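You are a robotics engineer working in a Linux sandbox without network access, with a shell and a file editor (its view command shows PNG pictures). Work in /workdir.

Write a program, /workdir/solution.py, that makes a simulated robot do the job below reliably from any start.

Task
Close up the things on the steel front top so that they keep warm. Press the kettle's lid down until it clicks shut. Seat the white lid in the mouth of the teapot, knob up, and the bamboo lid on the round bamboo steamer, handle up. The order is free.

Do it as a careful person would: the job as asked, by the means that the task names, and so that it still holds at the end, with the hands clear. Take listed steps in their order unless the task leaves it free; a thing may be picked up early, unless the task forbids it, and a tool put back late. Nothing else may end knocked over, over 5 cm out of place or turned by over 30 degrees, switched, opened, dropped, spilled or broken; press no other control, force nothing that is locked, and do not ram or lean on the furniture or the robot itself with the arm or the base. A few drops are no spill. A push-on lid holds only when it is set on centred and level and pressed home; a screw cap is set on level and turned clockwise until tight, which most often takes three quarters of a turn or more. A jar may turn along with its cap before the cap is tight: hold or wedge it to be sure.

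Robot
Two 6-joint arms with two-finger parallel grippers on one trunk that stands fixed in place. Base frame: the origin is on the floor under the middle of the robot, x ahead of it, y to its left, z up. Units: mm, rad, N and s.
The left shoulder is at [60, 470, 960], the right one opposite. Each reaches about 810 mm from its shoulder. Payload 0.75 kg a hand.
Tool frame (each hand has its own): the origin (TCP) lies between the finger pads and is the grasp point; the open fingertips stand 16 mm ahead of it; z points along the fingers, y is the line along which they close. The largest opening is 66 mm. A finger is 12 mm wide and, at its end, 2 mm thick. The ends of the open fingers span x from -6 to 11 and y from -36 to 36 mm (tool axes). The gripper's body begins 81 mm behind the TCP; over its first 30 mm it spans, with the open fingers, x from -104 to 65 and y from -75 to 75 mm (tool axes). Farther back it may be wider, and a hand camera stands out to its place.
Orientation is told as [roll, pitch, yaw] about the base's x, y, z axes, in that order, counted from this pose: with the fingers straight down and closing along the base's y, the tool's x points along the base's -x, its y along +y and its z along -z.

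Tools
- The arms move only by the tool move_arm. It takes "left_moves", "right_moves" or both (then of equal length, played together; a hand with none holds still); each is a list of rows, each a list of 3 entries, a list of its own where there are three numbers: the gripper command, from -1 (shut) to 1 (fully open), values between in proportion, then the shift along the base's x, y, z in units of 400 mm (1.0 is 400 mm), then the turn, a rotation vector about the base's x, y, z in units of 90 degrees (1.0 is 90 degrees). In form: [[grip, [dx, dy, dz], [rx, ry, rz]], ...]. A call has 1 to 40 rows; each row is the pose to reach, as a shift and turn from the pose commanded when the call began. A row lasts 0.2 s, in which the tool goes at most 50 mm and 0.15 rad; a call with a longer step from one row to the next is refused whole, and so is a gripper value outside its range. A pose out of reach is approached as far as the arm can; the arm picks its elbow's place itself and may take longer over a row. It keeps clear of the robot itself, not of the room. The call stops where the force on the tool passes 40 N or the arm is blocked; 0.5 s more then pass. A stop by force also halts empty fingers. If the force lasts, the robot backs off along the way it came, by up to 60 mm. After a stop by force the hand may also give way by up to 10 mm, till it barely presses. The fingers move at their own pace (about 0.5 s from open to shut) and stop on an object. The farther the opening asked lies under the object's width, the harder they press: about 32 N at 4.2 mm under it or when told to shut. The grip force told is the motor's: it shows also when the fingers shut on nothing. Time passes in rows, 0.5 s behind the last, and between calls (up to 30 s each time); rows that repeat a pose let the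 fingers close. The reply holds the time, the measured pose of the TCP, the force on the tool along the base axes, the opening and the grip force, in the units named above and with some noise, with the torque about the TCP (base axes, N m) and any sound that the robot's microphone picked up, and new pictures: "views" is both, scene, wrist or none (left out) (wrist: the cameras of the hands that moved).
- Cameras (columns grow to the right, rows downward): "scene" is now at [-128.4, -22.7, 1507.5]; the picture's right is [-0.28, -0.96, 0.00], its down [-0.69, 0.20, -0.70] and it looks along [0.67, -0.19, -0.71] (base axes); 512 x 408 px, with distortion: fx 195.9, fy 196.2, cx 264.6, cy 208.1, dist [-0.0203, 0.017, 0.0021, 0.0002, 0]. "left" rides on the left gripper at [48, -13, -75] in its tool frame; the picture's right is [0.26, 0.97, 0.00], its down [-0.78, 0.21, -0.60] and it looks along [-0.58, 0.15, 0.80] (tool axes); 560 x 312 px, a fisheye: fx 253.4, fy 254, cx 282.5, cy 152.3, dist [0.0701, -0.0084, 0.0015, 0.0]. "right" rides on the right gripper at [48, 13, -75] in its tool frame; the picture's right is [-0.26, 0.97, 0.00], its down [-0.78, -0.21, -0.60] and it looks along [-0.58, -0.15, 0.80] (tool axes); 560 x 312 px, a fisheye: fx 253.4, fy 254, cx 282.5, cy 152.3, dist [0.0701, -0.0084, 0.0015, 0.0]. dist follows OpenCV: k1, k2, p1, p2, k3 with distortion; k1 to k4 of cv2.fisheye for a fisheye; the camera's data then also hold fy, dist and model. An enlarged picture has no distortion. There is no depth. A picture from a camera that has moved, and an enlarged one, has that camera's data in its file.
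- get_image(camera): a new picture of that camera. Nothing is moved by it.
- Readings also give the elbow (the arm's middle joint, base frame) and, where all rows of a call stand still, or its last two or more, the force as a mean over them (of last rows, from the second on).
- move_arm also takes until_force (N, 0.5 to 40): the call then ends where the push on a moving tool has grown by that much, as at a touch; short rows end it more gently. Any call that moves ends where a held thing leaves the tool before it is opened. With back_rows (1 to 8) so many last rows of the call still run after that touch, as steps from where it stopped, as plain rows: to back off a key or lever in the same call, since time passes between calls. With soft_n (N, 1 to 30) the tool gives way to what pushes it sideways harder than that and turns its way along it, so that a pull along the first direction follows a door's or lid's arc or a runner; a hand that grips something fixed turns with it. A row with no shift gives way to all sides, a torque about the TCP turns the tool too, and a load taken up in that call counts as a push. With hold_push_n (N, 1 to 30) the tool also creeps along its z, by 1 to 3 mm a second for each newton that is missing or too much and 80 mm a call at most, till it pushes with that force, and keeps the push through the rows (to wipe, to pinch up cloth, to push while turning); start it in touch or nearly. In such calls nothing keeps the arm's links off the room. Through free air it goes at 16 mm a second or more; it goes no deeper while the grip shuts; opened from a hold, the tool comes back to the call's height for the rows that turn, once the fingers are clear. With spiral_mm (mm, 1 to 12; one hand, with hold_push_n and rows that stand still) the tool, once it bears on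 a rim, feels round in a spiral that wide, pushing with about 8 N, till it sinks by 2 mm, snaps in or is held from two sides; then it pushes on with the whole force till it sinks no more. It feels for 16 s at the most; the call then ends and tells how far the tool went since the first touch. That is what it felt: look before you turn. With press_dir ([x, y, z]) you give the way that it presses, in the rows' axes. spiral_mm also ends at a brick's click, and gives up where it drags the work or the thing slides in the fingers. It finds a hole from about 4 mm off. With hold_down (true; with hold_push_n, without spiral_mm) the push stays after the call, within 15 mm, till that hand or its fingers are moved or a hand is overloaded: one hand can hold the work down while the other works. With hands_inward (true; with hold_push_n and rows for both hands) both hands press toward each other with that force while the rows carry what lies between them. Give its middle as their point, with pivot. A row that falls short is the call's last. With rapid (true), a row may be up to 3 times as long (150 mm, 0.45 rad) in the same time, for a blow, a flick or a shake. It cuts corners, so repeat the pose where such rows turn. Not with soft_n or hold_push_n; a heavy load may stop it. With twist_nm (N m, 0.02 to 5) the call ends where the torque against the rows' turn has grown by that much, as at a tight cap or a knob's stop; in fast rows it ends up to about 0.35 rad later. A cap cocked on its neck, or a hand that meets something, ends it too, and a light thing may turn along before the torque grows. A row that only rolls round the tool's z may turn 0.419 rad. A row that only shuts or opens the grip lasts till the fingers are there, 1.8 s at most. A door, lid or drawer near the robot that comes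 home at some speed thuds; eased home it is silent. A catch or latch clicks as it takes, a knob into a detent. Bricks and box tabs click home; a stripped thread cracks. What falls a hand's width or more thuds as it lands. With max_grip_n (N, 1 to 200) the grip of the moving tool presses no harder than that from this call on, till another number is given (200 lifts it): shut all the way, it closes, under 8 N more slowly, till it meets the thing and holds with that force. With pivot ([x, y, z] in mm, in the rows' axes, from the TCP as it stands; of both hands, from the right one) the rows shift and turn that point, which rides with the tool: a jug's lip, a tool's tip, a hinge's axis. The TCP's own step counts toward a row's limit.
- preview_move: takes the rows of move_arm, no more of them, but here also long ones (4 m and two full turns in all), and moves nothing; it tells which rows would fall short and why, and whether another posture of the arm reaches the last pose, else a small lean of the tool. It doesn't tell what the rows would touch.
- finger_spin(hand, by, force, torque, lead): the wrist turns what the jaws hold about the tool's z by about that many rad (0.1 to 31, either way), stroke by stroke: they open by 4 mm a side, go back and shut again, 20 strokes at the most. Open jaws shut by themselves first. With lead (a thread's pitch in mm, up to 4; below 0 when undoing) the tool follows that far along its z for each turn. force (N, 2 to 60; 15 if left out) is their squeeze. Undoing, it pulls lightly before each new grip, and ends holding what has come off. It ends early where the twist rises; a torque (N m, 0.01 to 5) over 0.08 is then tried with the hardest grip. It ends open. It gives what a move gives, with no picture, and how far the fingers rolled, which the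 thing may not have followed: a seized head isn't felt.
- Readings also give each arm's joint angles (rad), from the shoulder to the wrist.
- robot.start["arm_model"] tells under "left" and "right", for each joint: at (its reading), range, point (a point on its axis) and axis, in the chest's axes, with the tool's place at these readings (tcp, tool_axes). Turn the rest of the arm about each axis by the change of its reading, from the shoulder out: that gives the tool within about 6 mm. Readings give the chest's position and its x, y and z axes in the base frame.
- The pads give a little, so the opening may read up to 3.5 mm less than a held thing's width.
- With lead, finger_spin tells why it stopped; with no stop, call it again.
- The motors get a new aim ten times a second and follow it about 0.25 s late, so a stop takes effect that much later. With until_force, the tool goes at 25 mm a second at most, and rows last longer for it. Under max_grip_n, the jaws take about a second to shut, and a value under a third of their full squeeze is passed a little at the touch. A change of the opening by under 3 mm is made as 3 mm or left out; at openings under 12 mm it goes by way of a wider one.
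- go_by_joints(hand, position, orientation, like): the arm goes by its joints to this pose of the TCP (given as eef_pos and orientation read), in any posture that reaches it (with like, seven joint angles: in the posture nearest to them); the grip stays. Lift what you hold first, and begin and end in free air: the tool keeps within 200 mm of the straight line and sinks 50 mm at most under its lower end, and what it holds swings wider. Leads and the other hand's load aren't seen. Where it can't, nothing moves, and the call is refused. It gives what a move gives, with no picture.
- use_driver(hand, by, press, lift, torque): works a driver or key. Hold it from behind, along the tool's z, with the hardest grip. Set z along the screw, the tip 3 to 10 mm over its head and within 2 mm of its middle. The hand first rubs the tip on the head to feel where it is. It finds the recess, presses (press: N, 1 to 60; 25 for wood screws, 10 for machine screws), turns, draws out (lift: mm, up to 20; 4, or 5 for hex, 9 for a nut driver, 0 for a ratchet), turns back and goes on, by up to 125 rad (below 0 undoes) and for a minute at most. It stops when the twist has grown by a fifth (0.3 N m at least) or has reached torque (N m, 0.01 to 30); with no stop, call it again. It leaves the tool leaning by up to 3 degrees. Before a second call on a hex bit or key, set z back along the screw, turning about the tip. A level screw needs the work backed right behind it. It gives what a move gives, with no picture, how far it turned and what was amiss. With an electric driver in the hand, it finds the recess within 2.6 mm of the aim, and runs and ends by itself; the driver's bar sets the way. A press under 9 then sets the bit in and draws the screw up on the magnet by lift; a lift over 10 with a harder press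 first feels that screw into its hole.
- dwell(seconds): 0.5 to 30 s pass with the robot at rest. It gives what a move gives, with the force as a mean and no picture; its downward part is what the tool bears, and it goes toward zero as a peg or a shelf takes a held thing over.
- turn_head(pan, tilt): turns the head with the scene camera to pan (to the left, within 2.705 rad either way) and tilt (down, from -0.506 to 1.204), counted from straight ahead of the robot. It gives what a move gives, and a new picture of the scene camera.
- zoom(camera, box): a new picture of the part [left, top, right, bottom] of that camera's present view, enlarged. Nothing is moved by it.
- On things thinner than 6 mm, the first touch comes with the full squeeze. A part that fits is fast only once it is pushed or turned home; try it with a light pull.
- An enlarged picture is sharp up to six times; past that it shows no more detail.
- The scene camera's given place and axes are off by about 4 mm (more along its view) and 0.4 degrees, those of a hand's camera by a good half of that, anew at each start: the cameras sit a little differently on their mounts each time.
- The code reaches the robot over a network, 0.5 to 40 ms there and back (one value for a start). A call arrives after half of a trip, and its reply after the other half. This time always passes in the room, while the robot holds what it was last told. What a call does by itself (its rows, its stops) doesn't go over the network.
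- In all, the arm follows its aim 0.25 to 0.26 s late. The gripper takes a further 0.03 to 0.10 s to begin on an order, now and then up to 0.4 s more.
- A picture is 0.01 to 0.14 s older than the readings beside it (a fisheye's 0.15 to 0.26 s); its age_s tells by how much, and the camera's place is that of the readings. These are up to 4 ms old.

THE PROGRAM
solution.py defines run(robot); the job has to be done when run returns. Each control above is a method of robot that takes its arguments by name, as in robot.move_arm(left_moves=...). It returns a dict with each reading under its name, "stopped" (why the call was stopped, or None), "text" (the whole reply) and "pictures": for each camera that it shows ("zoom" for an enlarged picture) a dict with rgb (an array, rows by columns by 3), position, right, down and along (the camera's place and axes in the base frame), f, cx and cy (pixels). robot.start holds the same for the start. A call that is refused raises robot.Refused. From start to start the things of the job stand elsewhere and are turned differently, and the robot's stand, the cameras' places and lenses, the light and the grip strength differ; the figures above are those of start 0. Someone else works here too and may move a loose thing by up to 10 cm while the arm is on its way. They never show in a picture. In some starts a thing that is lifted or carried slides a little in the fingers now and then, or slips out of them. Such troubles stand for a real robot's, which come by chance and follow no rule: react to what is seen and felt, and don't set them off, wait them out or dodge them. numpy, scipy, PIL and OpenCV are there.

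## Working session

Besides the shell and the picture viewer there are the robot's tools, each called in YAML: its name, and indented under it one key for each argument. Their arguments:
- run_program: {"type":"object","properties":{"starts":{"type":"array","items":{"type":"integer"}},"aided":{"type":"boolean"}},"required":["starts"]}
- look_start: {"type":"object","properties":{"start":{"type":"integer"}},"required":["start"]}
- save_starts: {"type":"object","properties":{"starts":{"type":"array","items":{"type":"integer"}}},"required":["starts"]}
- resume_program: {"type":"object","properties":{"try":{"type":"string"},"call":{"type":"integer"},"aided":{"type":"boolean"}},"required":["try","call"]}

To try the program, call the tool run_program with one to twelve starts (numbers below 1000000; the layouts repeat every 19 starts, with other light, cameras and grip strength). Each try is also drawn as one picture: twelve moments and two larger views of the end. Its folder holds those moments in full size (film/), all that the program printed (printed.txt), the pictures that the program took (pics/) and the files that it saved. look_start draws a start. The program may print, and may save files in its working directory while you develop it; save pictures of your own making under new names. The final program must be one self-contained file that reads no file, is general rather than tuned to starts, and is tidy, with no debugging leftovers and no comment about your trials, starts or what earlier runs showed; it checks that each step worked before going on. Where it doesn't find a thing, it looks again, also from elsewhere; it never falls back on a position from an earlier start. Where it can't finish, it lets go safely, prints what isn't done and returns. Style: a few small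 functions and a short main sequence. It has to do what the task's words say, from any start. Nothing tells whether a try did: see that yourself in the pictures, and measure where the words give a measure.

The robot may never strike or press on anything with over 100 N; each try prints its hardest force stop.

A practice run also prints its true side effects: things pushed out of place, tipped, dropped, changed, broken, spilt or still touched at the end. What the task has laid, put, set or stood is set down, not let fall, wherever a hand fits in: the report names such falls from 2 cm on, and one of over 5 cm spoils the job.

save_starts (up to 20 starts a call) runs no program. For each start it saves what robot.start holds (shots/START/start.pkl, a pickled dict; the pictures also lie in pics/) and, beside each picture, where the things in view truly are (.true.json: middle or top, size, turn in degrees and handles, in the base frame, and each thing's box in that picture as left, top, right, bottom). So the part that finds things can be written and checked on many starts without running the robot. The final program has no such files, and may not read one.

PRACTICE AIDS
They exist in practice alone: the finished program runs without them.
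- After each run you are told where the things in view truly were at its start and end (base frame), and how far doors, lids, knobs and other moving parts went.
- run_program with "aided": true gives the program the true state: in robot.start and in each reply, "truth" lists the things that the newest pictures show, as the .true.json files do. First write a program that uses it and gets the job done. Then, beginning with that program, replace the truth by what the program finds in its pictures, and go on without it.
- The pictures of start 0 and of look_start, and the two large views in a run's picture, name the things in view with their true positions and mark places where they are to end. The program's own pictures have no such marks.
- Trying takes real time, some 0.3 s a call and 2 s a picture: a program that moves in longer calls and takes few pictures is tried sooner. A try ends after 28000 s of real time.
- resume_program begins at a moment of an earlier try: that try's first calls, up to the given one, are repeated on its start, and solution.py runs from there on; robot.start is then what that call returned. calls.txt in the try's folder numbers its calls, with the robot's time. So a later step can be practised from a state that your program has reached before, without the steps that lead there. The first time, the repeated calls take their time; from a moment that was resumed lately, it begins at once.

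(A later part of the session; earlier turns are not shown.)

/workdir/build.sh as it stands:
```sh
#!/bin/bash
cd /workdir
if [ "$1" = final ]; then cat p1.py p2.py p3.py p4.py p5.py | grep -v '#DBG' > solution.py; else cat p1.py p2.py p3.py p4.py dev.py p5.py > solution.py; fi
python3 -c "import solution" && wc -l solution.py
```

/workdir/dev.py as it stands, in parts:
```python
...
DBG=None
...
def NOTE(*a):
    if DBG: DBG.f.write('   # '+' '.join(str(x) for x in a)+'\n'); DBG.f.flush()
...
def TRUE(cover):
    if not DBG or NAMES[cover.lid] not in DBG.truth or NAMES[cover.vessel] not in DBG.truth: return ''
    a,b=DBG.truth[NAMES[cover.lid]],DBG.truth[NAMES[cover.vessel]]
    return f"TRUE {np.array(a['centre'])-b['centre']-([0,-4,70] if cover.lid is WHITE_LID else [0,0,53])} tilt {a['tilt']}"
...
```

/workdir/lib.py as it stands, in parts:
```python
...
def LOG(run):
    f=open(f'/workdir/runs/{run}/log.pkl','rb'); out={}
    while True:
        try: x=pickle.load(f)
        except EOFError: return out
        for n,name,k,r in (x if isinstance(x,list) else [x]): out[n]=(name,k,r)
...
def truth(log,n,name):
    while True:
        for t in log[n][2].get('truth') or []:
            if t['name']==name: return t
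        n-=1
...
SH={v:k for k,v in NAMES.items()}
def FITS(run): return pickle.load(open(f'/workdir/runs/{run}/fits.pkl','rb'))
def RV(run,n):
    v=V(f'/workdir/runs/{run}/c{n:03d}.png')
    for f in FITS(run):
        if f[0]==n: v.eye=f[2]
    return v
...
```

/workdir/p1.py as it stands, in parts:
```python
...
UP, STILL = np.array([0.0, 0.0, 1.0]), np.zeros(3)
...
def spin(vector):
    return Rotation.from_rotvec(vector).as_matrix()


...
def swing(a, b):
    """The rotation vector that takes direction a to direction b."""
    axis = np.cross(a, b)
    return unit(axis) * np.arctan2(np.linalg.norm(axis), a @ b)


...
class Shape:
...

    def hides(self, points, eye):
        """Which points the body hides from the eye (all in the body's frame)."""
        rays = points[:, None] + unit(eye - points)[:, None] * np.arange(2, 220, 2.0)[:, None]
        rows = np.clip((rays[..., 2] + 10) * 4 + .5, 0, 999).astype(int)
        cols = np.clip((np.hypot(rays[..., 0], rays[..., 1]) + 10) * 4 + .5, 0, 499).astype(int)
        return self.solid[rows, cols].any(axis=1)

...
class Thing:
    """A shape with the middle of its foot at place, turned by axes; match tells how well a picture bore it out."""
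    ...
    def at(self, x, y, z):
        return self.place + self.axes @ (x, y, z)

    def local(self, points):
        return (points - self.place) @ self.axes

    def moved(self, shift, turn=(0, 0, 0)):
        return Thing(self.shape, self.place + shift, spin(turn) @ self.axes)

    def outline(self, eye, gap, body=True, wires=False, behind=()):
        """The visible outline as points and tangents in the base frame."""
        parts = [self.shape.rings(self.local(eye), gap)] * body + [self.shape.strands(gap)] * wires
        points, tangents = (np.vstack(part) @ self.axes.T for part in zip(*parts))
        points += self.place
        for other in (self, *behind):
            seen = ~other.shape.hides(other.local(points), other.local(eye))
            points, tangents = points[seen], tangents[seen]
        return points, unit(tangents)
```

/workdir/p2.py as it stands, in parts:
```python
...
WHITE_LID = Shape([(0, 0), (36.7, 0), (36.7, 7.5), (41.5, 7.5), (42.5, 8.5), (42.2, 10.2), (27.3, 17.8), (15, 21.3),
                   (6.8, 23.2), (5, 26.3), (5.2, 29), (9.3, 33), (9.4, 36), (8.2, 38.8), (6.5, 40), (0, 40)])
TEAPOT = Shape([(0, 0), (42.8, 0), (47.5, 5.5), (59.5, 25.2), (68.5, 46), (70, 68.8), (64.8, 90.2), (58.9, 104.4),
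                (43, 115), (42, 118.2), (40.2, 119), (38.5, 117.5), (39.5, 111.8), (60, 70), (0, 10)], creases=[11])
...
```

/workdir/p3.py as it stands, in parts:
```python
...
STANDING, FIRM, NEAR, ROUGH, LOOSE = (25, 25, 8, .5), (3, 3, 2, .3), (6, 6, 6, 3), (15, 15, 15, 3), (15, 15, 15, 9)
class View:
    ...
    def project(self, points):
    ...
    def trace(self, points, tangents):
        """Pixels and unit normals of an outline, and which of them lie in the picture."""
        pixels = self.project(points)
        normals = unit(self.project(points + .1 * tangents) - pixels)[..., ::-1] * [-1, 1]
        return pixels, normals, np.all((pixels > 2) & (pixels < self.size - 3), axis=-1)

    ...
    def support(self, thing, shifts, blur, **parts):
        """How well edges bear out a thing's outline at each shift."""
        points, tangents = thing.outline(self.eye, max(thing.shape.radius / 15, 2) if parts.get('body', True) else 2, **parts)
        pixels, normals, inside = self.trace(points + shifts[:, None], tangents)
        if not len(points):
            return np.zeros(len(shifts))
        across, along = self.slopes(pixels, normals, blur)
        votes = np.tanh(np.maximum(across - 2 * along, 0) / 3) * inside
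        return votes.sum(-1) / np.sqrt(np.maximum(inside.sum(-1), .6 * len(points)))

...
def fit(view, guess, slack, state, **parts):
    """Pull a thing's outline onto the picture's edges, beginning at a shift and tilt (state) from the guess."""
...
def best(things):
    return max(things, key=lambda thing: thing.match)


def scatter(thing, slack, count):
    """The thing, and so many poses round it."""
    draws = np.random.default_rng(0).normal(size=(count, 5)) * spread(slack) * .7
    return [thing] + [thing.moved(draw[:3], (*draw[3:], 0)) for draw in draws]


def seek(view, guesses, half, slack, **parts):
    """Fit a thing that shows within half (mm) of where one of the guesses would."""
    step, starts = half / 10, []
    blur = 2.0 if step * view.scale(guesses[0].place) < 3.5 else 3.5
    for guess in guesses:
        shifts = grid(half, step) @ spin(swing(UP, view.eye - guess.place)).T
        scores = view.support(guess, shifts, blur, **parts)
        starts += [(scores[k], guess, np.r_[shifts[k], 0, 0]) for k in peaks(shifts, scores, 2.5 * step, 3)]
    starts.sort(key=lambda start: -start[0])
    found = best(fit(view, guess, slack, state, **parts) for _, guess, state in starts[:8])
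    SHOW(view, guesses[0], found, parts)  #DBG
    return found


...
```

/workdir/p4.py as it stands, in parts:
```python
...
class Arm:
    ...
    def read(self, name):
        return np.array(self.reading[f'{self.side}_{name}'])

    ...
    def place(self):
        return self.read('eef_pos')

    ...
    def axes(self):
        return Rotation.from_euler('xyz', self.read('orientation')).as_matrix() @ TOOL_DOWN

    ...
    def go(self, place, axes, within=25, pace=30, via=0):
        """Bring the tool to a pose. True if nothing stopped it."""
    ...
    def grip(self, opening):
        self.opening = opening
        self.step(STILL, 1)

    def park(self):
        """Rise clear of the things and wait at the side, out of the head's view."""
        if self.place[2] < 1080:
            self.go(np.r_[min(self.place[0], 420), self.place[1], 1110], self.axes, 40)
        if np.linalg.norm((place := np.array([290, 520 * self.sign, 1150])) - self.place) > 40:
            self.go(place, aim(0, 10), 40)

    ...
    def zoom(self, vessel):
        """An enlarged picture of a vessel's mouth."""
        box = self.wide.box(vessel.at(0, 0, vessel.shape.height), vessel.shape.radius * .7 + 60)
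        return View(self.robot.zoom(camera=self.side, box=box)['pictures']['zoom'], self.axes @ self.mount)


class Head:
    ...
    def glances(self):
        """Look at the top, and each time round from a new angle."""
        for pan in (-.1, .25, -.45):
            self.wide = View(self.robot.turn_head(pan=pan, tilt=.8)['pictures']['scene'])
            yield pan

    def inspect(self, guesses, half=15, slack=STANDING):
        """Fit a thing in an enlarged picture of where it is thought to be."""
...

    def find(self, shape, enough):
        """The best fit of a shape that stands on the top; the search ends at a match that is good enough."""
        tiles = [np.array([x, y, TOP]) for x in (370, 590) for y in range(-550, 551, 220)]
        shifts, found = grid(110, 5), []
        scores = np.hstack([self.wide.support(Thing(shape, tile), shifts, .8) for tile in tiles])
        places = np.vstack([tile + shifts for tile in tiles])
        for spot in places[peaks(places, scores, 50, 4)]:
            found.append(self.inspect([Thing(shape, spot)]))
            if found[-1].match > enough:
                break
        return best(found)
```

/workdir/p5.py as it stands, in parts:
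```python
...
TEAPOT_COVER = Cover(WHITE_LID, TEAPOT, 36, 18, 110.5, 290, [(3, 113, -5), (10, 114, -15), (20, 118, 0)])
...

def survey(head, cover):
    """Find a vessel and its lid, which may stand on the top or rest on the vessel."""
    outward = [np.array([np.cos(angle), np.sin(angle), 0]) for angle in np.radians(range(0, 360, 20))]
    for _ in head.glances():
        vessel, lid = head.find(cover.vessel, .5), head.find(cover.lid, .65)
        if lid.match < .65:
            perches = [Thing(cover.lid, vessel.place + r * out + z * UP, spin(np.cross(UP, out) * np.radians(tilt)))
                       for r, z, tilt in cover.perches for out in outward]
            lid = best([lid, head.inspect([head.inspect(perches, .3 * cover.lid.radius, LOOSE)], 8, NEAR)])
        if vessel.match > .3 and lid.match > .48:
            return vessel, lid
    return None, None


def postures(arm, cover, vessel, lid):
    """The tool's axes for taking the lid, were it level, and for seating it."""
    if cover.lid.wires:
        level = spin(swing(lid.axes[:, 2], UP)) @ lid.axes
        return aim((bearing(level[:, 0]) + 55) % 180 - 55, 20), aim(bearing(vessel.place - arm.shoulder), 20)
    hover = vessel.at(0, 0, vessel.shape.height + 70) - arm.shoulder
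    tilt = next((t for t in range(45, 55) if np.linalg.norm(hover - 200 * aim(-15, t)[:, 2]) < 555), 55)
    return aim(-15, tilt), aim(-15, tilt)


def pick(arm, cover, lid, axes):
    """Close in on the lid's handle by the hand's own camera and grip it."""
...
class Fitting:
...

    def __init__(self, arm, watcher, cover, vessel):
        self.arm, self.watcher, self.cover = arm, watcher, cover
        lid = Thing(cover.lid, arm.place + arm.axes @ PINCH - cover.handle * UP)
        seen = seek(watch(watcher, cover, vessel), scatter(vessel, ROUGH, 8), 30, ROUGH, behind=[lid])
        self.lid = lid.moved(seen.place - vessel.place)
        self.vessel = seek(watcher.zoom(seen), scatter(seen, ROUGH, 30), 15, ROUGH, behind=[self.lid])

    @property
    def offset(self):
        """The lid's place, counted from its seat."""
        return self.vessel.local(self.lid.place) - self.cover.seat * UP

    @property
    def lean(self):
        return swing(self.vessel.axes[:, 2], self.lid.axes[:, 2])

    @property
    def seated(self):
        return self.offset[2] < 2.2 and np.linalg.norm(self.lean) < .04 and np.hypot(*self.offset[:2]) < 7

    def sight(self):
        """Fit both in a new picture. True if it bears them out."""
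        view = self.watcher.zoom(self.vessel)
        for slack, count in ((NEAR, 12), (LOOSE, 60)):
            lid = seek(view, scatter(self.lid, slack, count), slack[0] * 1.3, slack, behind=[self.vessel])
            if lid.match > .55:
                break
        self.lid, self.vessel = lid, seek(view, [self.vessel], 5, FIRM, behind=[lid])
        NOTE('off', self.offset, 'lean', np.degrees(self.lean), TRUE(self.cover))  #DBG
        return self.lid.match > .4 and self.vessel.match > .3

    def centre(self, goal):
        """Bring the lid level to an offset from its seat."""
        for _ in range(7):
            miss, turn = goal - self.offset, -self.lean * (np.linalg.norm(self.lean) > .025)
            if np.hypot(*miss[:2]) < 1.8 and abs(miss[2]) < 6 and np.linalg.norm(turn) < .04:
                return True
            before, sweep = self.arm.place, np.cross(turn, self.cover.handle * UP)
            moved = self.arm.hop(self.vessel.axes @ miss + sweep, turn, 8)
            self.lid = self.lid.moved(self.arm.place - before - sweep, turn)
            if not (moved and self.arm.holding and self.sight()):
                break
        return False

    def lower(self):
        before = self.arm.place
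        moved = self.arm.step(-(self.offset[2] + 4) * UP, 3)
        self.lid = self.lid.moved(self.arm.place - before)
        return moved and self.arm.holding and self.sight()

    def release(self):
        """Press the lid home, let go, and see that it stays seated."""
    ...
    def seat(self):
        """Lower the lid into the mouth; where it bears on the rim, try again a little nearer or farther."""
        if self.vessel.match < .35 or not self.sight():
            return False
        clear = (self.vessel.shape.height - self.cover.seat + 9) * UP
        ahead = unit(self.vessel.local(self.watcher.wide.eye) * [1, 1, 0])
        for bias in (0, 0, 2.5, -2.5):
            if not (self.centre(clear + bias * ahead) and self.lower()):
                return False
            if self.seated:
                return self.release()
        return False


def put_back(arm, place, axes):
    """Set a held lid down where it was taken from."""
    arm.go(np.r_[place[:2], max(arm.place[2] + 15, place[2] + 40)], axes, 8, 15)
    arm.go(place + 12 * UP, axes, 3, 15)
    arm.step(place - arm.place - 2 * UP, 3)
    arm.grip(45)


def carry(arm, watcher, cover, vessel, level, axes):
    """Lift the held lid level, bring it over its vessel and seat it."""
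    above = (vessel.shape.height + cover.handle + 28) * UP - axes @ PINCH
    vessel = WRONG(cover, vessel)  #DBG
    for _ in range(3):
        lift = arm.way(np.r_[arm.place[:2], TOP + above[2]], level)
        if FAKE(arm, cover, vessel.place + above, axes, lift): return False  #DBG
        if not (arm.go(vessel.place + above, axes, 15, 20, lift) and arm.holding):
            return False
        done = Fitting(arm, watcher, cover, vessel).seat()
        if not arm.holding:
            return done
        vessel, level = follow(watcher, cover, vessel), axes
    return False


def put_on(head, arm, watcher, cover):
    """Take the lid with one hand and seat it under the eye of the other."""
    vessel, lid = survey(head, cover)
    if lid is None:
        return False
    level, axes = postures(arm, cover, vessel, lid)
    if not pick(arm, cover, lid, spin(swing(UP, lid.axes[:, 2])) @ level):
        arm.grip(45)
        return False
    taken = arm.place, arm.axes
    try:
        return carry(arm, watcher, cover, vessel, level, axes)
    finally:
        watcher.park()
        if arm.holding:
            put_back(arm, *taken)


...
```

```bash
cd /workdir && export OMP_NUM_THREADS=1 && cat > h2.py <<'E'
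from lib import *
import glob,os
for run in [r[5:] for r in sorted(glob.glob('runs/01[2-68]*')) if os.path.exists(r+'/fits.pkl')]:
    L=LOG(run); F=FITS(run)
    for f in F:
        n=f[0]
        if 'lid' in f[1] and L[n][0]=='zoom' and L[n][1]['camera']=='scene':
            try: t=truth(L,n,f[1])
            except KeyError: continue
            th=Thing(SH[f[1]],f[5],f[6]); e=np.linalg.norm((th.at(0,0,th.shape.height/2)-t['centre'])[:2])
            perch=f[3][2]>801
            if perch or f[7]>.42 and (e>25 or f[7]<.72): print(run,n,f[1],'perch' if perch else 'top',f'm{f[7]:.2f} e{e:.0f} tilt',t['tilt'],t['centre'])
E
python3 h2.py
cat > h3.py <<'E'
from lib import *
import glob
# ghosts: perch search on the first teapot zoom of each run (mouth is empty)
from multiprocessing import Pool
def one(run):
    L=LOG(run); F=FITS(run)
    f=[f for f in F if f[1]=='teapot' and f[7]>.45 and L[f[0]][1].get('camera')=='scene']
    if not f: return
    f=f[0]; v=RV(run,f[0]); ves=Thing(TEAPOT,f[5],f[6])
    outward = [np.array([np.cos(angle), np.sin(angle), 0]) for angle in np.radians(range(0, 360, 20))]
    perches = [Thing(WHITE_LID, ves.place + r * out + z * UP, spin(np.cross(UP, out) * np.radians(tilt))) for r, z, tilt in TEAPOT_COVER.perches for out in outward]
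    a=seek(v,perches,.3*42.5,LOOSE); b=seek(v,[a],8,NEAR)
    def shade(P):
        p=v.project(P).astype(int); return np.median(v.picture['rgb'][p[:,1],p[:,0]].mean(1))
    ring=np.array(outward)
    return run,round(a.match,2),round(b.match,2),ves.local(b.place).round(), round(shade(b.place+(ring*20+20*UP)@b.axes.T)/shade(ves.place+ring*55+106*UP),2)
with Pool(2) as p:
    for r in p.map(one,[r[5:] for r in sorted(glob.glob('runs/01[568]*'))]): print(r)
E
python3 h3.py
```

```text
012_start0 55 steamer lid top m0.51 e245 tilt 0 [393.0, -451.0, 826.0]
012_start0 56 steamer lid top m0.50 e253 tilt 0 [393.0, -451.0, 826.0]
012_start0 108 steamer lid top m0.51 e248 tilt 0 [393.0, -453.0, 826.0]
012_start0 109 steamer lid top m0.50 e256 tilt 0 [393.0, -453.0, 826.0]
012_start0 172 steamer lid top m0.45 e242 tilt 0 [401.0, -446.0, 826.0]
012_start0 173 steamer lid top m0.50 e250 tilt 0 [401.0, -446.0, 826.0]
012_start10 160 steamer lid top m0.42 e268 tilt 0 [506.0, -462.0, 826.0]
012_start3 70 steamer lid top m0.44 e258 tilt 0 [541.0, -428.0, 826.0]
012_start3 71 steamer lid top m0.45 e270 tilt 0 [541.0, -428.0, 826.0]
012_start4 69 steamer lid top m0.44 e286 tilt 0 [422.0, -459.0, 826.0]
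012_start4 89 steamer lid top m0.42 e283 tilt 0 [435.0, -460.0, 826.0]
012_start6 62 steamer lid top m0.45 e257 tilt 0 [495.0, -344.0, 826.0]
012_start6 63 steamer lid top m0.47 e253 tilt 0 [495.0, -344.0, 826.0]
012_start8 20 teapot lid top m0.43 e272 tilt 0 [331.0, 98.0, 820.0]
012_start8 64 steamer lid top m0.50 e306 tilt 0 [416.0, -394.0, 826.0]
013_start1 18 teapot lid perch m0.49 e148 tilt 0 [445.0, 73.0, 820.0]
013_start1 19 teapot lid perch m0.44 e166 tilt 0 [445.0, 73.0, 820.0]
013_start1 47 teapot lid perch m0.57 e17 tilt 7 [590.0, 88.0, 930.0]
013_start1 48 teapot lid perch m0.58 e19 tilt 7 [590.0, 88.0, 930.0]
013_start1 65 teapot lid perch m0.57 e19 tilt 7 [590.0, 88.0, 930.0]
013_start1 66 teapot lid perch m0.59 e19 tilt 7 [590.0, 88.0, 930.0]
013_start1 83 teapot lid perch m0.58 e19 tilt 7 [590.0, 88.0, 930.0]
013_start1 84 teapot lid perch m0.58 e18 tilt 7 [590.0, 88.0, 930.0]
013_start1 101 teapot lid perch m0.55 e14 tilt 7 [590.0, 88.0, 930.0]
013_start1 102 teapot lid perch m0.57 e20 tilt 7 [590.0, 88.0, 930.0]
013_start1 119 teapot lid perch m0.59 e19 tilt 7 [590.0, 88.0, 930.0]
013_start1 120 teapot lid perch m0.55 e14 tilt 7 [590.0, 88.0, 930.0]
013_start1 137 teapot lid perch m0.59 e19 tilt 7 [590.0, 88.0, 930.0]
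013_start1 138 teapot lid perch m0.58 e19 tilt 7 [590.0, 88.0, 930.0]
013_start1 155 teapot lid perch m0.58 e19 tilt 7 [590.0, 88.0, 930.0]
013_start1 156 teapot lid perch m0.59 e19 tilt 7 [590.0, 88.0, 930.0]
013_start1 169 steamer lid top m0.56 e14 tilt 0 [500.0, -401.0, 826.0]
013_start1 170 steamer lid top m0.44 e248 tilt 0 [500.0, -401.0, 826.0]
013_start1 171 steamer lid top m0.49 e253 tilt 0 [500.0, -401.0, 826.0]
013_start1 173 steamer lid perch m0.66 e254 tilt 0 [500.0, -401.0, 826.0]
013_start1 174 steamer lid perch m0.68 e252 tilt 0 [500.0, -401.0, 826.0]
013_start1 195 steamer lid top m0.44 e183 tilt 21 [502.0, -331.0, 855.0]
013_start1 196 steamer lid top m0.48 e185 tilt 21 [502.0, -331.0, 855.0]
013_start1 199 steamer lid perch m0.87 e8 tilt 21 [502.0, -331.0, 855.0]
013_start1 200 steamer lid perch m0.92 e8 tilt 21 [502.0, -331.0, 855.0]
013_start1 201 steamer lid top m0.59 e182 tilt 21 [502.0, -331.0, 855.0]
013_start1 223 steamer lid top m0.48 e64 tilt 0 [518.0, -209.0, 897.0]
013_start1 225 steamer lid perch m0.88 e8 tilt 0 [518.0, -209.0, 897.0]
013_start1 226 steamer lid perch m0.92 e9 tilt 0 [518.0, -209.0, 897.0]
013_start1 227 steamer lid top m0.54 e60 tilt 0 [518.0, -209.0, 897.0]
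013_start1 248 steamer lid top m0.44 e103 tilt 7 [510.0, -154.0, 895.0]
013_start1 250 steamer lid top m0.52 e9 tilt 7 [510.0, -154.0, 895.0]
013_start1 252 steamer lid perch m0.87 e9 tilt 7 [510.0, -154.0, 895.0]
013_start1 253 steamer lid perch m0.91 e10 tilt 7 [510.0, -154.0, 895.0]
013_start1 254 steamer lid top m0.54 e8 tilt 7 [510.0, -154.0, 895.0]
013_start2 14 teapot lid top m0.53 e11 tilt 0 [420.0, 150.0, 820.0]
013_start2 18 teapot lid perch m0.43 e150 tilt 0 [420.0, 150.0, 820.0]
013_start2 19 teapot lid perch m0.59 e192 tilt 0 [420.0, 150.0, 820.0]
013_start2 38 teapot lid top m0.49 e11 tilt 0 [433.0, 147.0, 820.0]
013_start2 42 teapot lid perch m0.46 e140 tilt 0 [433.0, 147.0, 820.0]
013_start2 43 teapot lid perch m0.61 e181 tilt 0 [433.0, 147.0, 820.0]
013_start2 68 teapot lid perch m0.59 e11 tilt 6 [541.0, 90.0, 930.0]
013_start2 69 teapot lid perch m0.57 e12 tilt 6 [541.0, 90.0, 930.0]
013_start2 145 steamer lid top m0.47 e70 tilt 0 [475.0, -208.0, 897.0]
013_start2 147 steamer lid perch m0.89 e13 tilt 0 [475.0, -208.0, 897.0]
013_start2 148 steamer lid perch m0.90 e12 tilt 0 [475.0, -208.0, 897.0]
013_start2 149 steamer lid top m0.49 e69 tilt 0 [475.0, -208.0, 897.0]
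013_start2 171 steamer lid top m0.43 e14 tilt 7 [471.0, -152.0, 895.0]
013_start2 172 steamer lid top m0.44 e57 tilt 7 [471.0, -152.0, 895.0]
013_start2 174 steamer lid perch m0.89 e13 tilt 7 [471.0, -152.0, 895.0]
013_start2 175 steamer lid perch m0.92 e13 tilt 7 [471.0, -152.0, 895.0]
013_start2 176 steamer lid top m0.47 e44 tilt 7 [471.0, -152.0, 895.0]
013_start2 205 steamer lid top m0.45 e7 tilt 0 [461.0, -136.0, 889.0]
013_start2 208 steamer lid perch m0.74 e10 tilt 0 [461.0, -136.0, 889.0]
013_start2 209 steamer lid perch m0.77 e10 tilt 0 [461.0, -136.0, 889.0]
013_start2 210 steamer lid top m0.54 e15 tilt 0 [461.0, -136.0, 889.0]
014_start1 39 teapot lid perch m0.54 e7 tilt 0 [590.0, 90.0, 929.0]
014_start1 40 teapot lid perch m0.52 e7 tilt 0 [590.0, 90.0, 929.0]
014_start1 61 teapot lid perch m0.68 e8 tilt 18 [586.0, 92.0, 931.0]
014_start1 62 teapot lid perch m0.64 e8 tilt 18 [586.0, 92.0, 931.0]
014_start1 83 teapot lid perch m0.51 e175 tilt 24 [471.0, 208.0, 833.0]
014_start1 84 teapot lid perch m0.50 e175 tilt 24 [471.0, 208.0, 833.0]
014_start1 149 steamer lid top m0.49 e173 tilt 26 [500.0, -319.0, 861.0]
014_start1 150 steamer lid top m0.44 e173 tilt 26 [500.0, -319.0, 861.0]
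014_start1 153 steamer lid perch m0.89 e11 tilt 26 [500.0, -319.0, 861.0]
014_start1 154 steamer lid perch m0.86 e12 tilt 26 [500.0, -319.0, 861.0]
014_start1 155 steamer lid top m0.58 e170 tilt 26 [500.0, -319.0, 861.0]
014_start1 173 steamer lid top m0.52 e157 tilt 29 [515.0, -303.0, 864.0]
014_start1 174 steamer lid top m0.44 e153 tilt 29 [515.0, -303.0, 864.0]
014_start1 177 steamer lid perch m0.76 e8 tilt 29 [515.0, -303.0, 864.0]
014_start1 178 steamer lid perch m0.89 e8 tilt 29 [515.0, -303.0, 864.0]
014_start1 179 steamer lid top m0.60 e154 tilt 29 [515.0, -303.0, 864.0]
014_start1 199 steamer lid top m0.44 e189 tilt 0 [525.0, -343.0, 826.0]
014_start1 200 steamer lid top m0.51 e198 tilt 0 [525.0, -343.0, 826.0]
014_start5 54 teapot lid perch m0.57 e5 tilt 0 [537.0, 40.0, 929.0]
014_start5 55 teapot lid perch m0.58 e5 tilt 0 [537.0, 40.0, 929.0]
014_start5 76 teapot lid perch m0.38 e5 tilt 59 [543.0, 43.0, 931.0]
014_start5 77 teapot lid perch m0.31 e4 tilt 59 [543.0, 43.0, 931.0]
014_start5 85 teapot lid perch m0.35 e7 tilt 59 [543.0, 43.0, 931.0]
014_start5 86 teapot lid perch m0.35 e8 tilt 59 [543.0, 43.0, 931.0]
014_start5 94 teapot lid perch m0.35 e5 tilt 59 [543.0, 43.0, 931.0]
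014_start5 95 teapot lid perch m0.32 e5 tilt 59 [543.0, 43.0, 931.0]
014_start5 103 teapot lid perch m0.40 e4 tilt 59 [543.0, 43.0, 931.0]
014_start5 104 teapot lid perch m0.36 e7 tilt 59 [543.0, 43.0, 931.0]
014_start5 112 teapot lid perch m0.39 e5 tilt 59 [543.0, 43.0, 931.0]
014_start5 113 teapot lid perch m0.39 e7 tilt 59 [543.0, 43.0, 931.0]
014_start5 121 teapot lid perch m0.37 e5 tilt 59 [543.0, 43.0, 931.0]
014_start5 122 teapot lid perch m0.32 e8 tilt 59 [543.0, 43.0, 931.0]
014_start5 130 teapot lid perch m0.35 e5 tilt 59 [543.0, 43.0, 931.0]
014_start5 131 teapot lid perch m0.34 e6 tilt 59 [543.0, 43.0, 931.0]
014_start5 139 teapot lid perch m0.38 e7 tilt 59 [543.0, 43.0, 931.0]
014_start5 140 teapot lid perch m0.34 e8 tilt 59 [543.0, 43.0, 931.0]
014_start5 148 teapot lid perch m0.37 e4 tilt 59 [543.0, 43.0, 931.0]
014_start5 149 teapot lid perch m0.32 e5 tilt 59 [543.0, 43.0, 931.0]
014_start5 157 teapot lid perch m0.38 e5 tilt 59 [543.0, 43.0, 931.0]
014_start5 158 teapot lid perch m0.34 e8 tilt 59 [543.0, 43.0, 931.0]
014_start5 166 teapot lid perch m0.38 e7 tilt 59 [543.0, 43.0, 931.0]
014_start5 167 teapot lid perch m0.30 e8 tilt 59 [543.0, 43.0, 931.0]
014_start5 175 teapot lid perch m0.33 e5 tilt 59 [543.0, 43.0, 931.0]
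014_start5 176 teapot lid perch m0.31 e8 tilt 59 [543.0, 43.0, 931.0]
014_start5 184 teapot lid perch m0.37 e4 tilt 59 [543.0, 43.0, 931.0]
014_start5 185 teapot lid perch m0.33 e4 tilt 59 [543.0, 43.0, 931.0]
014_start5 193 teapot lid perch m0.37 e6 tilt 59 [543.0, 43.0, 931.0]
014_start5 194 teapot lid perch m0.37 e6 tilt 59 [543.0, 43.0, 931.0]
014_start5 202 teapot lid perch m0.37 e4 tilt 59 [543.0, 43.0, 931.0]
014_start5 203 teapot lid perch m0.33 e3 tilt 59 [543.0, 43.0, 931.0]
014_start5 211 teapot lid perch m0.34 e8 tilt 59 [543.0, 43.0, 931.0]
014_start5 212 teapot lid perch m0.36 e6 tilt 59 [543.0, 43.0, 931.0]
014_start5 213 teapot lid top m0.46 e105 tilt 59 [543.0, 43.0, 931.0]
014_start5 220 teapot lid perch m0.40 e7 tilt 59 [543.0, 43.0, 931.0]
014_start5 221 teapot lid perch m0.35 e6 tilt 59 [543.0, 43.0, 931.0]
014_start5 222 teapot lid top m0.43 e106 tilt 59 [543.0, 43.0, 931.0]
014_start5 229 teapot lid perch m0.36 e6 tilt 59 [543.0, 43.0, 931.0]
014_start5 230 teapot lid perch m0.33 e3 tilt 59 [543.0, 43.0, 931.0]
014_start5 238 teapot lid perch m0.38 e5 tilt 59 [543.0, 43.0, 931.0]
014_start5 239 teapot lid perch m0.35 e7 tilt 59 [543.0, 43.0, 931.0]
014_start5 247 teapot lid perch m0.38 e5 tilt 59 [543.0, 43.0, 931.0]
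014_start5 248 teapot lid perch m0.36 e5 tilt 59 [543.0, 43.0, 931.0]
014_start5 249 teapot lid top m0.43 e106 tilt 59 [543.0, 43.0, 931.0]
014_start5 256 teapot lid perch m0.33 e5 tilt 59 [543.0, 43.0, 931.0]
014_start5 257 teapot lid perch m0.30 e3 tilt 59 [543.0, 43.0, 931.0]
014_start5 261 steamer lid top m0.42 e219 tilt 0 [459.0, -414.0, 826.0]
014_start5 281 steamer lid top m0.48 e165 tilt 30 [462.0, -350.0, 866.0]
014_start5 285 steamer lid perch m0.80 e6 tilt 30 [462.0, -350.0, 866.0]
014_start5 286 steamer lid perch m0.83 e5 tilt 30 [462.0, -350.0, 866.0]
014_start5 287 steamer lid top m0.56 e163 tilt 30 [462.0, -350.0, 866.0]
014_start5 303 steamer lid top m0.49 e167 tilt 30 [474.0, -351.0, 865.0]
014_start5 307 steamer lid perch m0.67 e6 tilt 30 [474.0, -351.0, 865.0]
014_start5 308 steamer lid perch m0.84 e6 tilt 30 [474.0, -351.0, 865.0]
014_start5 309 steamer lid top m0.59 e164 tilt 30 [474.0, -351.0, 865.0]
014_start5 326 steamer lid top m0.50 e206 tilt 0 [472.0, -386.0, 826.0]
014_start9 37 teapot lid perch m0.65 e6 tilt 13 [489.0, 136.0, 930.0]
014_start9 38 teapot lid perch m0.64 e6 tilt 13 [489.0, 136.0, 930.0]
014_start9 59 teapot lid perch m0.67 e6 tilt 12 [488.0, 143.0, 930.0]
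014_start9 60 teapot lid perch m0.70 e6 tilt 12 [488.0, 143.0, 930.0]
014_start9 99 teapot lid perch m0.41 e127 tilt 76 [407.0, 37.0, 845.0]
014_start9 100 teapot lid perch m0.40 e127 tilt 76 [407.0, 37.0, 845.0]
014_start9 101 teapot lid top m0.64 e219 tilt 76 [407.0, 37.0, 845.0]
014_start9 114 teapot lid perch m0.43 e128 tilt 76 [407.0, 37.0, 845.0]
014_start9 115 teapot lid perch m0.47 e126 tilt 76 [407.0, 37.0, 845.0]
014_start9 116 teapot lid top m0.64 e223 tilt 76 [407.0, 37.0, 845.0]
014_start9 129 teapot lid perch m0.46 e131 tilt 76 [407.0, 37.0, 845.0]
014_start9 130 teapot lid perch m0.40 e131 tilt 76 [407.0, 37.0, 845.0]
014_start9 131 teapot lid top m0.63 e229 tilt 76 [407.0, 37.0, 845.0]
014_start9 144 teapot lid perch m0.47 e136 tilt 76 [407.0, 37.0, 845.0]
014_start9 145 teapot lid perch m0.40 e134 tilt 76 [407.0, 37.0, 845.0]
014_start9 146 teapot lid top m0.61 e236 tilt 76 [407.0, 37.0, 845.0]
014_start9 161 teapot lid perch m0.42 e141 tilt 76 [407.0, 37.0, 845.0]
014_start9 162 teapot lid perch m0.39 e141 tilt 76 [407.0, 37.0, 845.0]
014_start9 163 teapot lid top m0.63 e243 tilt 76 [407.0, 37.0, 845.0]
014_start9 178 teapot lid perch m0.45 e152 tilt 76 [407.0, 37.0, 845.0]
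014_start9 179 teapot lid perch m0.42 e153 tilt 76 [407.0, 37.0, 845.0]
014_start9 180 teapot lid top m0.60 e249 tilt 76 [407.0, 37.0, 845.0]
014_start9 191 steamer lid top m0.47 e219 tilt 0 [437.0, -321.0, 826.0]
014_start9 208 steamer lid top m0.52 e180 tilt 25 [433.0, -273.0, 860.0]
014_start9 209 steamer lid top m0.48 e172 tilt 25 [433.0, -273.0, 860.0]
014_start9 212 steamer lid perch m0.92 e7 tilt 25 [433.0, -273.0, 860.0]
014_start9 213 steamer lid perch m0.87 e7 tilt 25 [433.0, -273.0, 860.0]
014_start9 214 steamer lid top m0.55 e178 tilt 25 [433.0, -273.0, 860.0]
014_start9 230 steamer lid top m0.53 e160 tilt 29 [455.0, -248.0, 865.0]
014_start9 231 steamer lid top m0.45 e146 tilt 29 [455.0, -248.0, 865.0]
014_start9 234 steamer lid perch m0.87 e3 tilt 29 [455.0, -248.0, 865.0]
014_start9 235 steamer lid perch m0.88 e3 tilt 29 [455.0, -248.0, 865.0]
014_start9 236 steamer lid top m0.57 e157 tilt 29 [455.0, -248.0, 865.0]
014_start9 252 steamer lid top m0.51 e207 tilt 0 [467.0, -292.0, 826.0]
014_start9 253 steamer lid top m0.45 e194 tilt 0 [467.0, -292.0, 826.0]
015_start12 60 steamer lid top m0.47 e218 tilt 0 [500.0, -415.0, 826.0]
015_start12 111 steamer lid top m0.51 e215 tilt 0 [490.0, -413.0, 826.0]
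015_start15 60 steamer lid top m0.49 e237 tilt 0 [439.0, -340.0, 826.0]
015_start18 56 steamer lid top m0.50 e249 tilt 0 [452.0, -348.0, 826.0]
015_start7 61 steamer lid top m0.50 e177 tilt 21 [487.0, -328.0, 854.0]
015_start7 62 steamer lid top m0.47 e191 tilt 21 [487.0, -328.0, 854.0]
015_start7 65 steamer lid perch m0.82 e14 tilt 21 [487.0, -328.0, 854.0]
015_start7 66 steamer lid perch m0.84 e14 tilt 21 [487.0, -328.0, 854.0]
015_start7 81 steamer lid top m0.48 e187 tilt 0 [496.0, -337.0, 826.0]
016_start9 52 steamer lid top m0.48 e223 tilt 0 [437.0, -321.0, 826.0]
018_start108 73 teapot lid perch m0.84 e8 tilt 0 [543.0, 140.0, 929.0]
018_start108 74 teapot lid perch m0.82 e8 tilt 0 [543.0, 140.0, 929.0]
018_start108 107 steamer lid top m0.49 e273 tilt 0 [452.0, -380.0, 826.0]
018_start108 123 steamer lid top m0.48 e159 tilt 29 [487.0, -264.0, 864.0]
018_start108 124 steamer lid top m0.52 e176 tilt 29 [487.0, -264.0, 864.0]
018_start108 127 steamer lid perch m0.81 e13 tilt 29 [487.0, -264.0, 864.0]
018_start108 128 steamer lid perch m0.87 e13 tilt 29 [487.0, -264.0, 864.0]
('015_start0', np.float32(0.49), np.float32(0.53), array([13.,  3., 97.]), np.float64(0.51))
('015_start10', np.float32(0.47), np.float32(0.42), array([ -0.,  -1., 112.]), np.float64(0.41))
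('015_start11', np.float32(0.48), np.float32(0.46), array([  5.,  -0., 108.]), np.float64(0.59))
('015_start12', np.float32(0.43), np.float32(0.44), array([  6.,  -0., 107.]), np.float64(0.5))
('015_start13', np.float32(0.46), np.float32(0.46), array([  8.,   1., 105.]), np.float64(0.53))
('015_start14', np.float32(0.46), np.float32(0.46), array([ 11.,   2., 100.]), np.float64(0.47))
('015_start15', np.float32(0.48), np.float32(0.49), array([13.,  4., 98.]), np.float64(0.5))
('015_start16', np.float32(0.45), np.float32(0.45), array([  3.,   5., 107.]), np.float64(0.47))
('015_start17', np.float32(0.5), np.float32(0.46), array([  6.,   0., 106.]), np.float64(0.57))
('015_start18', np.float32(0.48), np.float32(0.48), array([  8.,   5., 101.]), np.float64(0.47))
('015_start6', np.float32(0.52), np.float32(0.53), array([14.,  3., 99.]), np.float64(0.66))
('015_start7', np.float32(0.47), np.float32(0.45), array([ -3.,   4., 111.]), np.float64(0.58))
('016_start2', np.float32(0.46), np.float32(0.46), array([  6.,   5., 105.]), np.float64(0.47))
('016_start4', np.float32(0.59), np.float32(0.56), array([11.,  5., 97.]), np.float64(0.61))
('016_start8', np.float32(0.5), np.float32(0.5), array([11.,  2., 99.]), np.float64(0.67))
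('016_start9', np.float32(0.44), np.float32(0.42), array([  9.,   2., 103.]), np.float64(0.45))
('018_start108', np.float32(0.49), np.float32(0.49), array([  8.,   2., 103.]), np.float64(0.63))
('018_start111', np.float32(0.54), np.float32(0.41), array([ 10.,   5., 100.]), np.float64(0.53))
```

```bash
cd /workdir && export OMP_NUM_THREADS=1 && python3 - <<'E'
def sub(f,a,b):
    s=open(f).read(); assert s.count(a)==1,(f,a,s.count(a)); open(f,'w').write(s.replace(a,b))
sub('p3.py','''def seek(view, guesses, half, slack, **parts):
    """Fit a thing that shows within half (mm) of where one of the guesses would."""''','''def seek(view, guesses, half, slack, floor=0, **parts):
    """Fit a thing that shows within half (mm) of where one of the guesses would, with its foot above floor."""''')
sub('p3.py','''    found = best(fit(view, guess, slack, state, **parts) for _, guess, state in starts[:8])
''','''    fits = [fit(view, guess, slack, state, **parts) for _, guess, state in starts[:8]]
    found = best([guesses[0].moved(0)] + [thing for thing in fits if thing.place[2] > floor])
''')
sub('p3.py','''        points, tangents = thing.outline(self.eye, max(thing.shape.radius / 15, 2) if parts.get('body', True) else 2, **parts)
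        pixels, normals, inside = self.trace(points + shifts[:, None], tangents)
        if not len(points):
            return np.zeros(len(shifts))
''','''        gap = max(thing.shape.radius / 15, 2) if parts.get('body', True) else 2
        points, tangents = thing.outline(self.eye, gap, **parts)
        if not len(points):
            return np.zeros(len(shifts))
        pixels, normals, inside = self.trace(points + shifts[:, None], tangents)
''')
sub('p1.py','''    def moved(self, shift''','''    def hides(self, points, eye):
        return self.shape.hides(self.local(points), self.local(eye))

    def moved(self, shift''')
sub('p1.py','''~other.shape.hides(other.local(points), other.local(eye))''','''~other.hides(points, eye)''')
sub('p4.py','''    def find(self, shape, enough):''','''    def find(self, shape, enough, behind=()):''')
sub('p4.py','''        for spot in places[peaks''','''        for other in behind:
            scores[other.hides(places + 5 * UP, self.wide.eye)] = 0
        for spot in places[peaks''')
s=open('p5.py').read()
a=s.index('def survey'); b=s.index('def postures')
s=s[:a]+'''def survey(head, cover):
    """Find a vessel and the likely poses of its lid, which may stand on the top or rest on the vessel."""
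    outward = [np.array([np.cos(angle), np.sin(angle), 0]) for angle in np.radians(range(0, 360, 20))]
    for _ in head.glances():
        vessel = head.find(cover.vessel, .5)
        lids = [head.find(cover.lid, .65, behind=[vessel])]
        if lids[0].match < .65:
            perches = [Thing(cover.lid, vessel.place + r * out + z * UP, spin(np.cross(UP, out) * np.radians(tilt)))
                       for r, z, tilt in cover.perches for out in outward]
            lids.append(head.inspect([head.inspect(perches, .3 * cover.lid.radius, LOOSE)], 8, NEAR))
        if vessel.match > .3 and best(lids).match > .48:
            return vessel, sorted((lid for lid in lids if lid.match > .48), key=lambda lid: -lid.match)
    return None, []


'''+s[b:]
a=s.index('    @property\n    def seated'); b=s.index('    def centre')
s=s[:a]+'''    @property
    def seated(self):
        return self.offset[2] < 2.2 and np.linalg.norm(self.lean) < .065 and np.hypot(*self.offset[:2]) < 7

    def sight(self, slacks=(NEAR,)):
        """Fit both in a new picture. True if it bears them out; if not, they stay where they were thought to be."""
        view, floor = self.watcher.zoom(self.vessel), self.vessel.at(0, 0, self.cover.seat - 4)[2]
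        lid = best(seek(view, scatter(self.lid, slack, slack[3] * 6), slack[0] * 1.3, slack, floor,
                        behind=[self.vessel]) for slack in slacks)
        vessel = seek(view, [self.vessel], 5, FIRM, behind=[lid])
        if seen := lid.match > .4 and vessel.match > .3:
            self.lid, self.vessel = lid, vessel
        NOTE('off', self.offset, 'lean', np.degrees(self.lean), TRUE(self.cover), seen)  #DBG
        return seen

'''+s[b:]
open('p5.py','w').write(s)
sub('p5.py','''        return moved and self.arm.holding and self.sight()

''','''        self.sight()
        return moved and self.arm.holding

''')
sub('p5.py','''    def lower(self):
''','''    def lower(self):
        """Let the lid down until it bears, and see how it lies."""
''')
sub('p5.py',"or not self.sight():","or not self.sight((NEAR, LOOSE)):")
sub('p5.py','''    arm.go(np.r_[place[:2], max(arm.place[2] + 15, place[2] + 40)], axes, 8, 15)
    arm.go(place + 12 * UP, axes, 3, 15)
''','''    high = max(arm.place[2], place[2]) + 25
    for stop, within in (np.r_[arm.place[:2], high], 15), (np.r_[place[:2], high], 8), (place + 12 * UP, 3):
        arm.go(stop, axes, within, 20)
        if not arm.holding:
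            return
''')
sub('p5.py',"axes, 15, 20, lift) and arm.holding","axes, 15, via=lift) and arm.holding")
sub('p5.py','''    vessel, lid = survey(head, cover)
    if lid is None:
        return False
    level, axes = postures(arm, cover, vessel, lid)
    if not pick(arm, cover, lid, spin(swing(UP, lid.axes[:, 2])) @ level):
        arm.grip(45)
        return False
''','''    vessel, lids = survey(head, cover)
    for lid in lids:
        level, axes = postures(arm, cover, vessel, lid)
        if pick(arm, cover, lid, spin(swing(UP, lid.axes[:, 2])) @ level):
            break
        arm.grip(45)
        arm.park()
    else:
        return False
''')
E
./build.sh
cat > h4.py <<'E'
from lib import *
import glob,os
from multiprocessing import Pool
def ev(c):
    run,n=c; F=[f for f in FITS(run) if f[0]==n and 'lid' in f[1]][0]; b=F[8]['behind'][0]; ves=Thing(SH[b[0]],b[1],b[2]); v=RV(run,n)
    seat=110.5 if b[0]=='teapot' else 63.5
    out=f'{run} {n} '
    for tag,g in (('logged',Thing(SH[F[1]],F[3],F[4])),('low',Thing(SH[F[1]],ves.at(0,0,seat+18),ves.axes))):
        for slack in (NEAR,LOOSE):
            t=seek(v,scatter(g,slack,slack[3]*6),slack[0]*1.3,slack,ves.at(0,0,seat-4)[2],behind=[ves])
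            out+=f'| {t.match:.2f} {(ves.local(t.place)-seat*UP).round()} '
    return out
with Pool(2) as p:
    for r in p.map(ev,[('018_start108',n) for n in (28,30,32,34,36,38,40,42,50,90)]+[('016_start8',37),('016_start9',37),('012_start8',35),('018_start111',38)]): print(r)
E
python3 h4.py
```

```text
734 solution.py
018_start108 28 | 0.53 [ 9.  7. 31.] | 0.54 [ 9.  7. 31.] | 0.53 [ 9.  6. 31.] | 0.34 [ 2. -5.  2.] 
018_start108 30 | 0.28 [-3. -4. 10.] | 0.28 [-7. -7. 16.] | 0.31 [ 1. -5.  4.] | 0.31 [ 6.  1. -2.] 
018_start108 32 | 0.33 [ 0. -6.  3.] | 0.36 [ 2. -5.  0.] | 0.32 [ 1. -6.  3.] | 0.34 [ 7.  2. -3.] 
018_start108 34 | 0.35 [ -3. -11.   6.] | 0.33 [ 1.  5. -1.] | 0.34 [ 0. -6.  3.] | 0.26 [ 2. -4.  1.] 
018_start108 36 | 0.13 [14.  5. 32.] | 0.28 [ 8. -4. 70.] | 0.37 [-1. -1. -0.] | 0.32 [ 4. -2. -1.] 
018_start108 38 | 0.33 [ -4. -12.   8.] | 0.44 [-6.  1. -3.] | 0.44 [ 3.  3. -3.] | 0.24 [ 9.  3. -3.] 
018_start108 40 | 0.36 [ 0. -1. -1.] | 0.39 [-7.  0. -2.] | 0.31 [ 2. -4.  2.] | 0.34 [ 7.  3. -3.] 
018_start108 42 | 0.44 [ 3.  3. -3.] | 0.35 [-1.  1. -0.] | 0.44 [ 3.  3. -3.] | 0.38 [-2. -8. -2.] 
018_start108 50 | 0.56 [ -2. -13.  33.] | 0.57 [ -2. -13.  33.] | 0.55 [ -1. -13.  32.] | 0.57 [ -2. -13.  33.] 
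018_start108 90 | 0.48 [ 6.  5. 35.] | 0.50 [ 7.  6. 34.] | 0.48 [ 6.  5. 35.] | 0.35 [ 6.  1. -2.] 
016_start8 37 | 0.37 [-6.  1. 37.] | 0.68 [ 3. 18. 32.] | 0.48 [-1. 13. 33.] | 0.68 [ 3. 18. 32.] 
016_start9 37 | 0.16 [-19.   6.  40.] | 0.60 [  2. -27.  39.] | 0.30 [ 2. -4.  2.] | 0.60 [  2. -27.  39.] 
012_start8 35 | 0.30 [-3. -7. 46.] | 0.78 [-5.  9. 46.] | 0.42 [ 1.  2. -2.] | 0.77 [-5.  9. 46.] 
018_start111 38 | 0.54 [-7.  4. 28.] | 0.55 [-7.  4. 28.] | 0.55 [-7.  5. 28.] | 0.55 [-7.  4. 28.] 
```

```bash
cd /workdir && export OMP_NUM_THREADS=1 && python3 - <<'E'
def sub(f,a,b):
    s=open(f).read(); assert s.count(a)==1,(f,a,s.count(a)); open(f,'w').write(s.replace(a,b))
sub('p5.py','''        view, floor = self.watcher.zoom(self.vessel), self.vessel.at(0, 0, self.cover.seat - 4)[2]
''','''        view = self.watcher.zoom(self.vessel)
        floor = self.vessel.at(0, 0, self.cover.seat + min(self.offset[2] - 6, 4))[2]     # an open mouth looks like a lid
''')
E
./build.sh; awk 'length>120' p?.py | grep -v DBG
```

```text
735 solution.py
        floor = self.vessel.at(0, 0, self.cover.seat + min(self.offset[2] - 6, 4))[2]     # an open mouth looks like a lid
```

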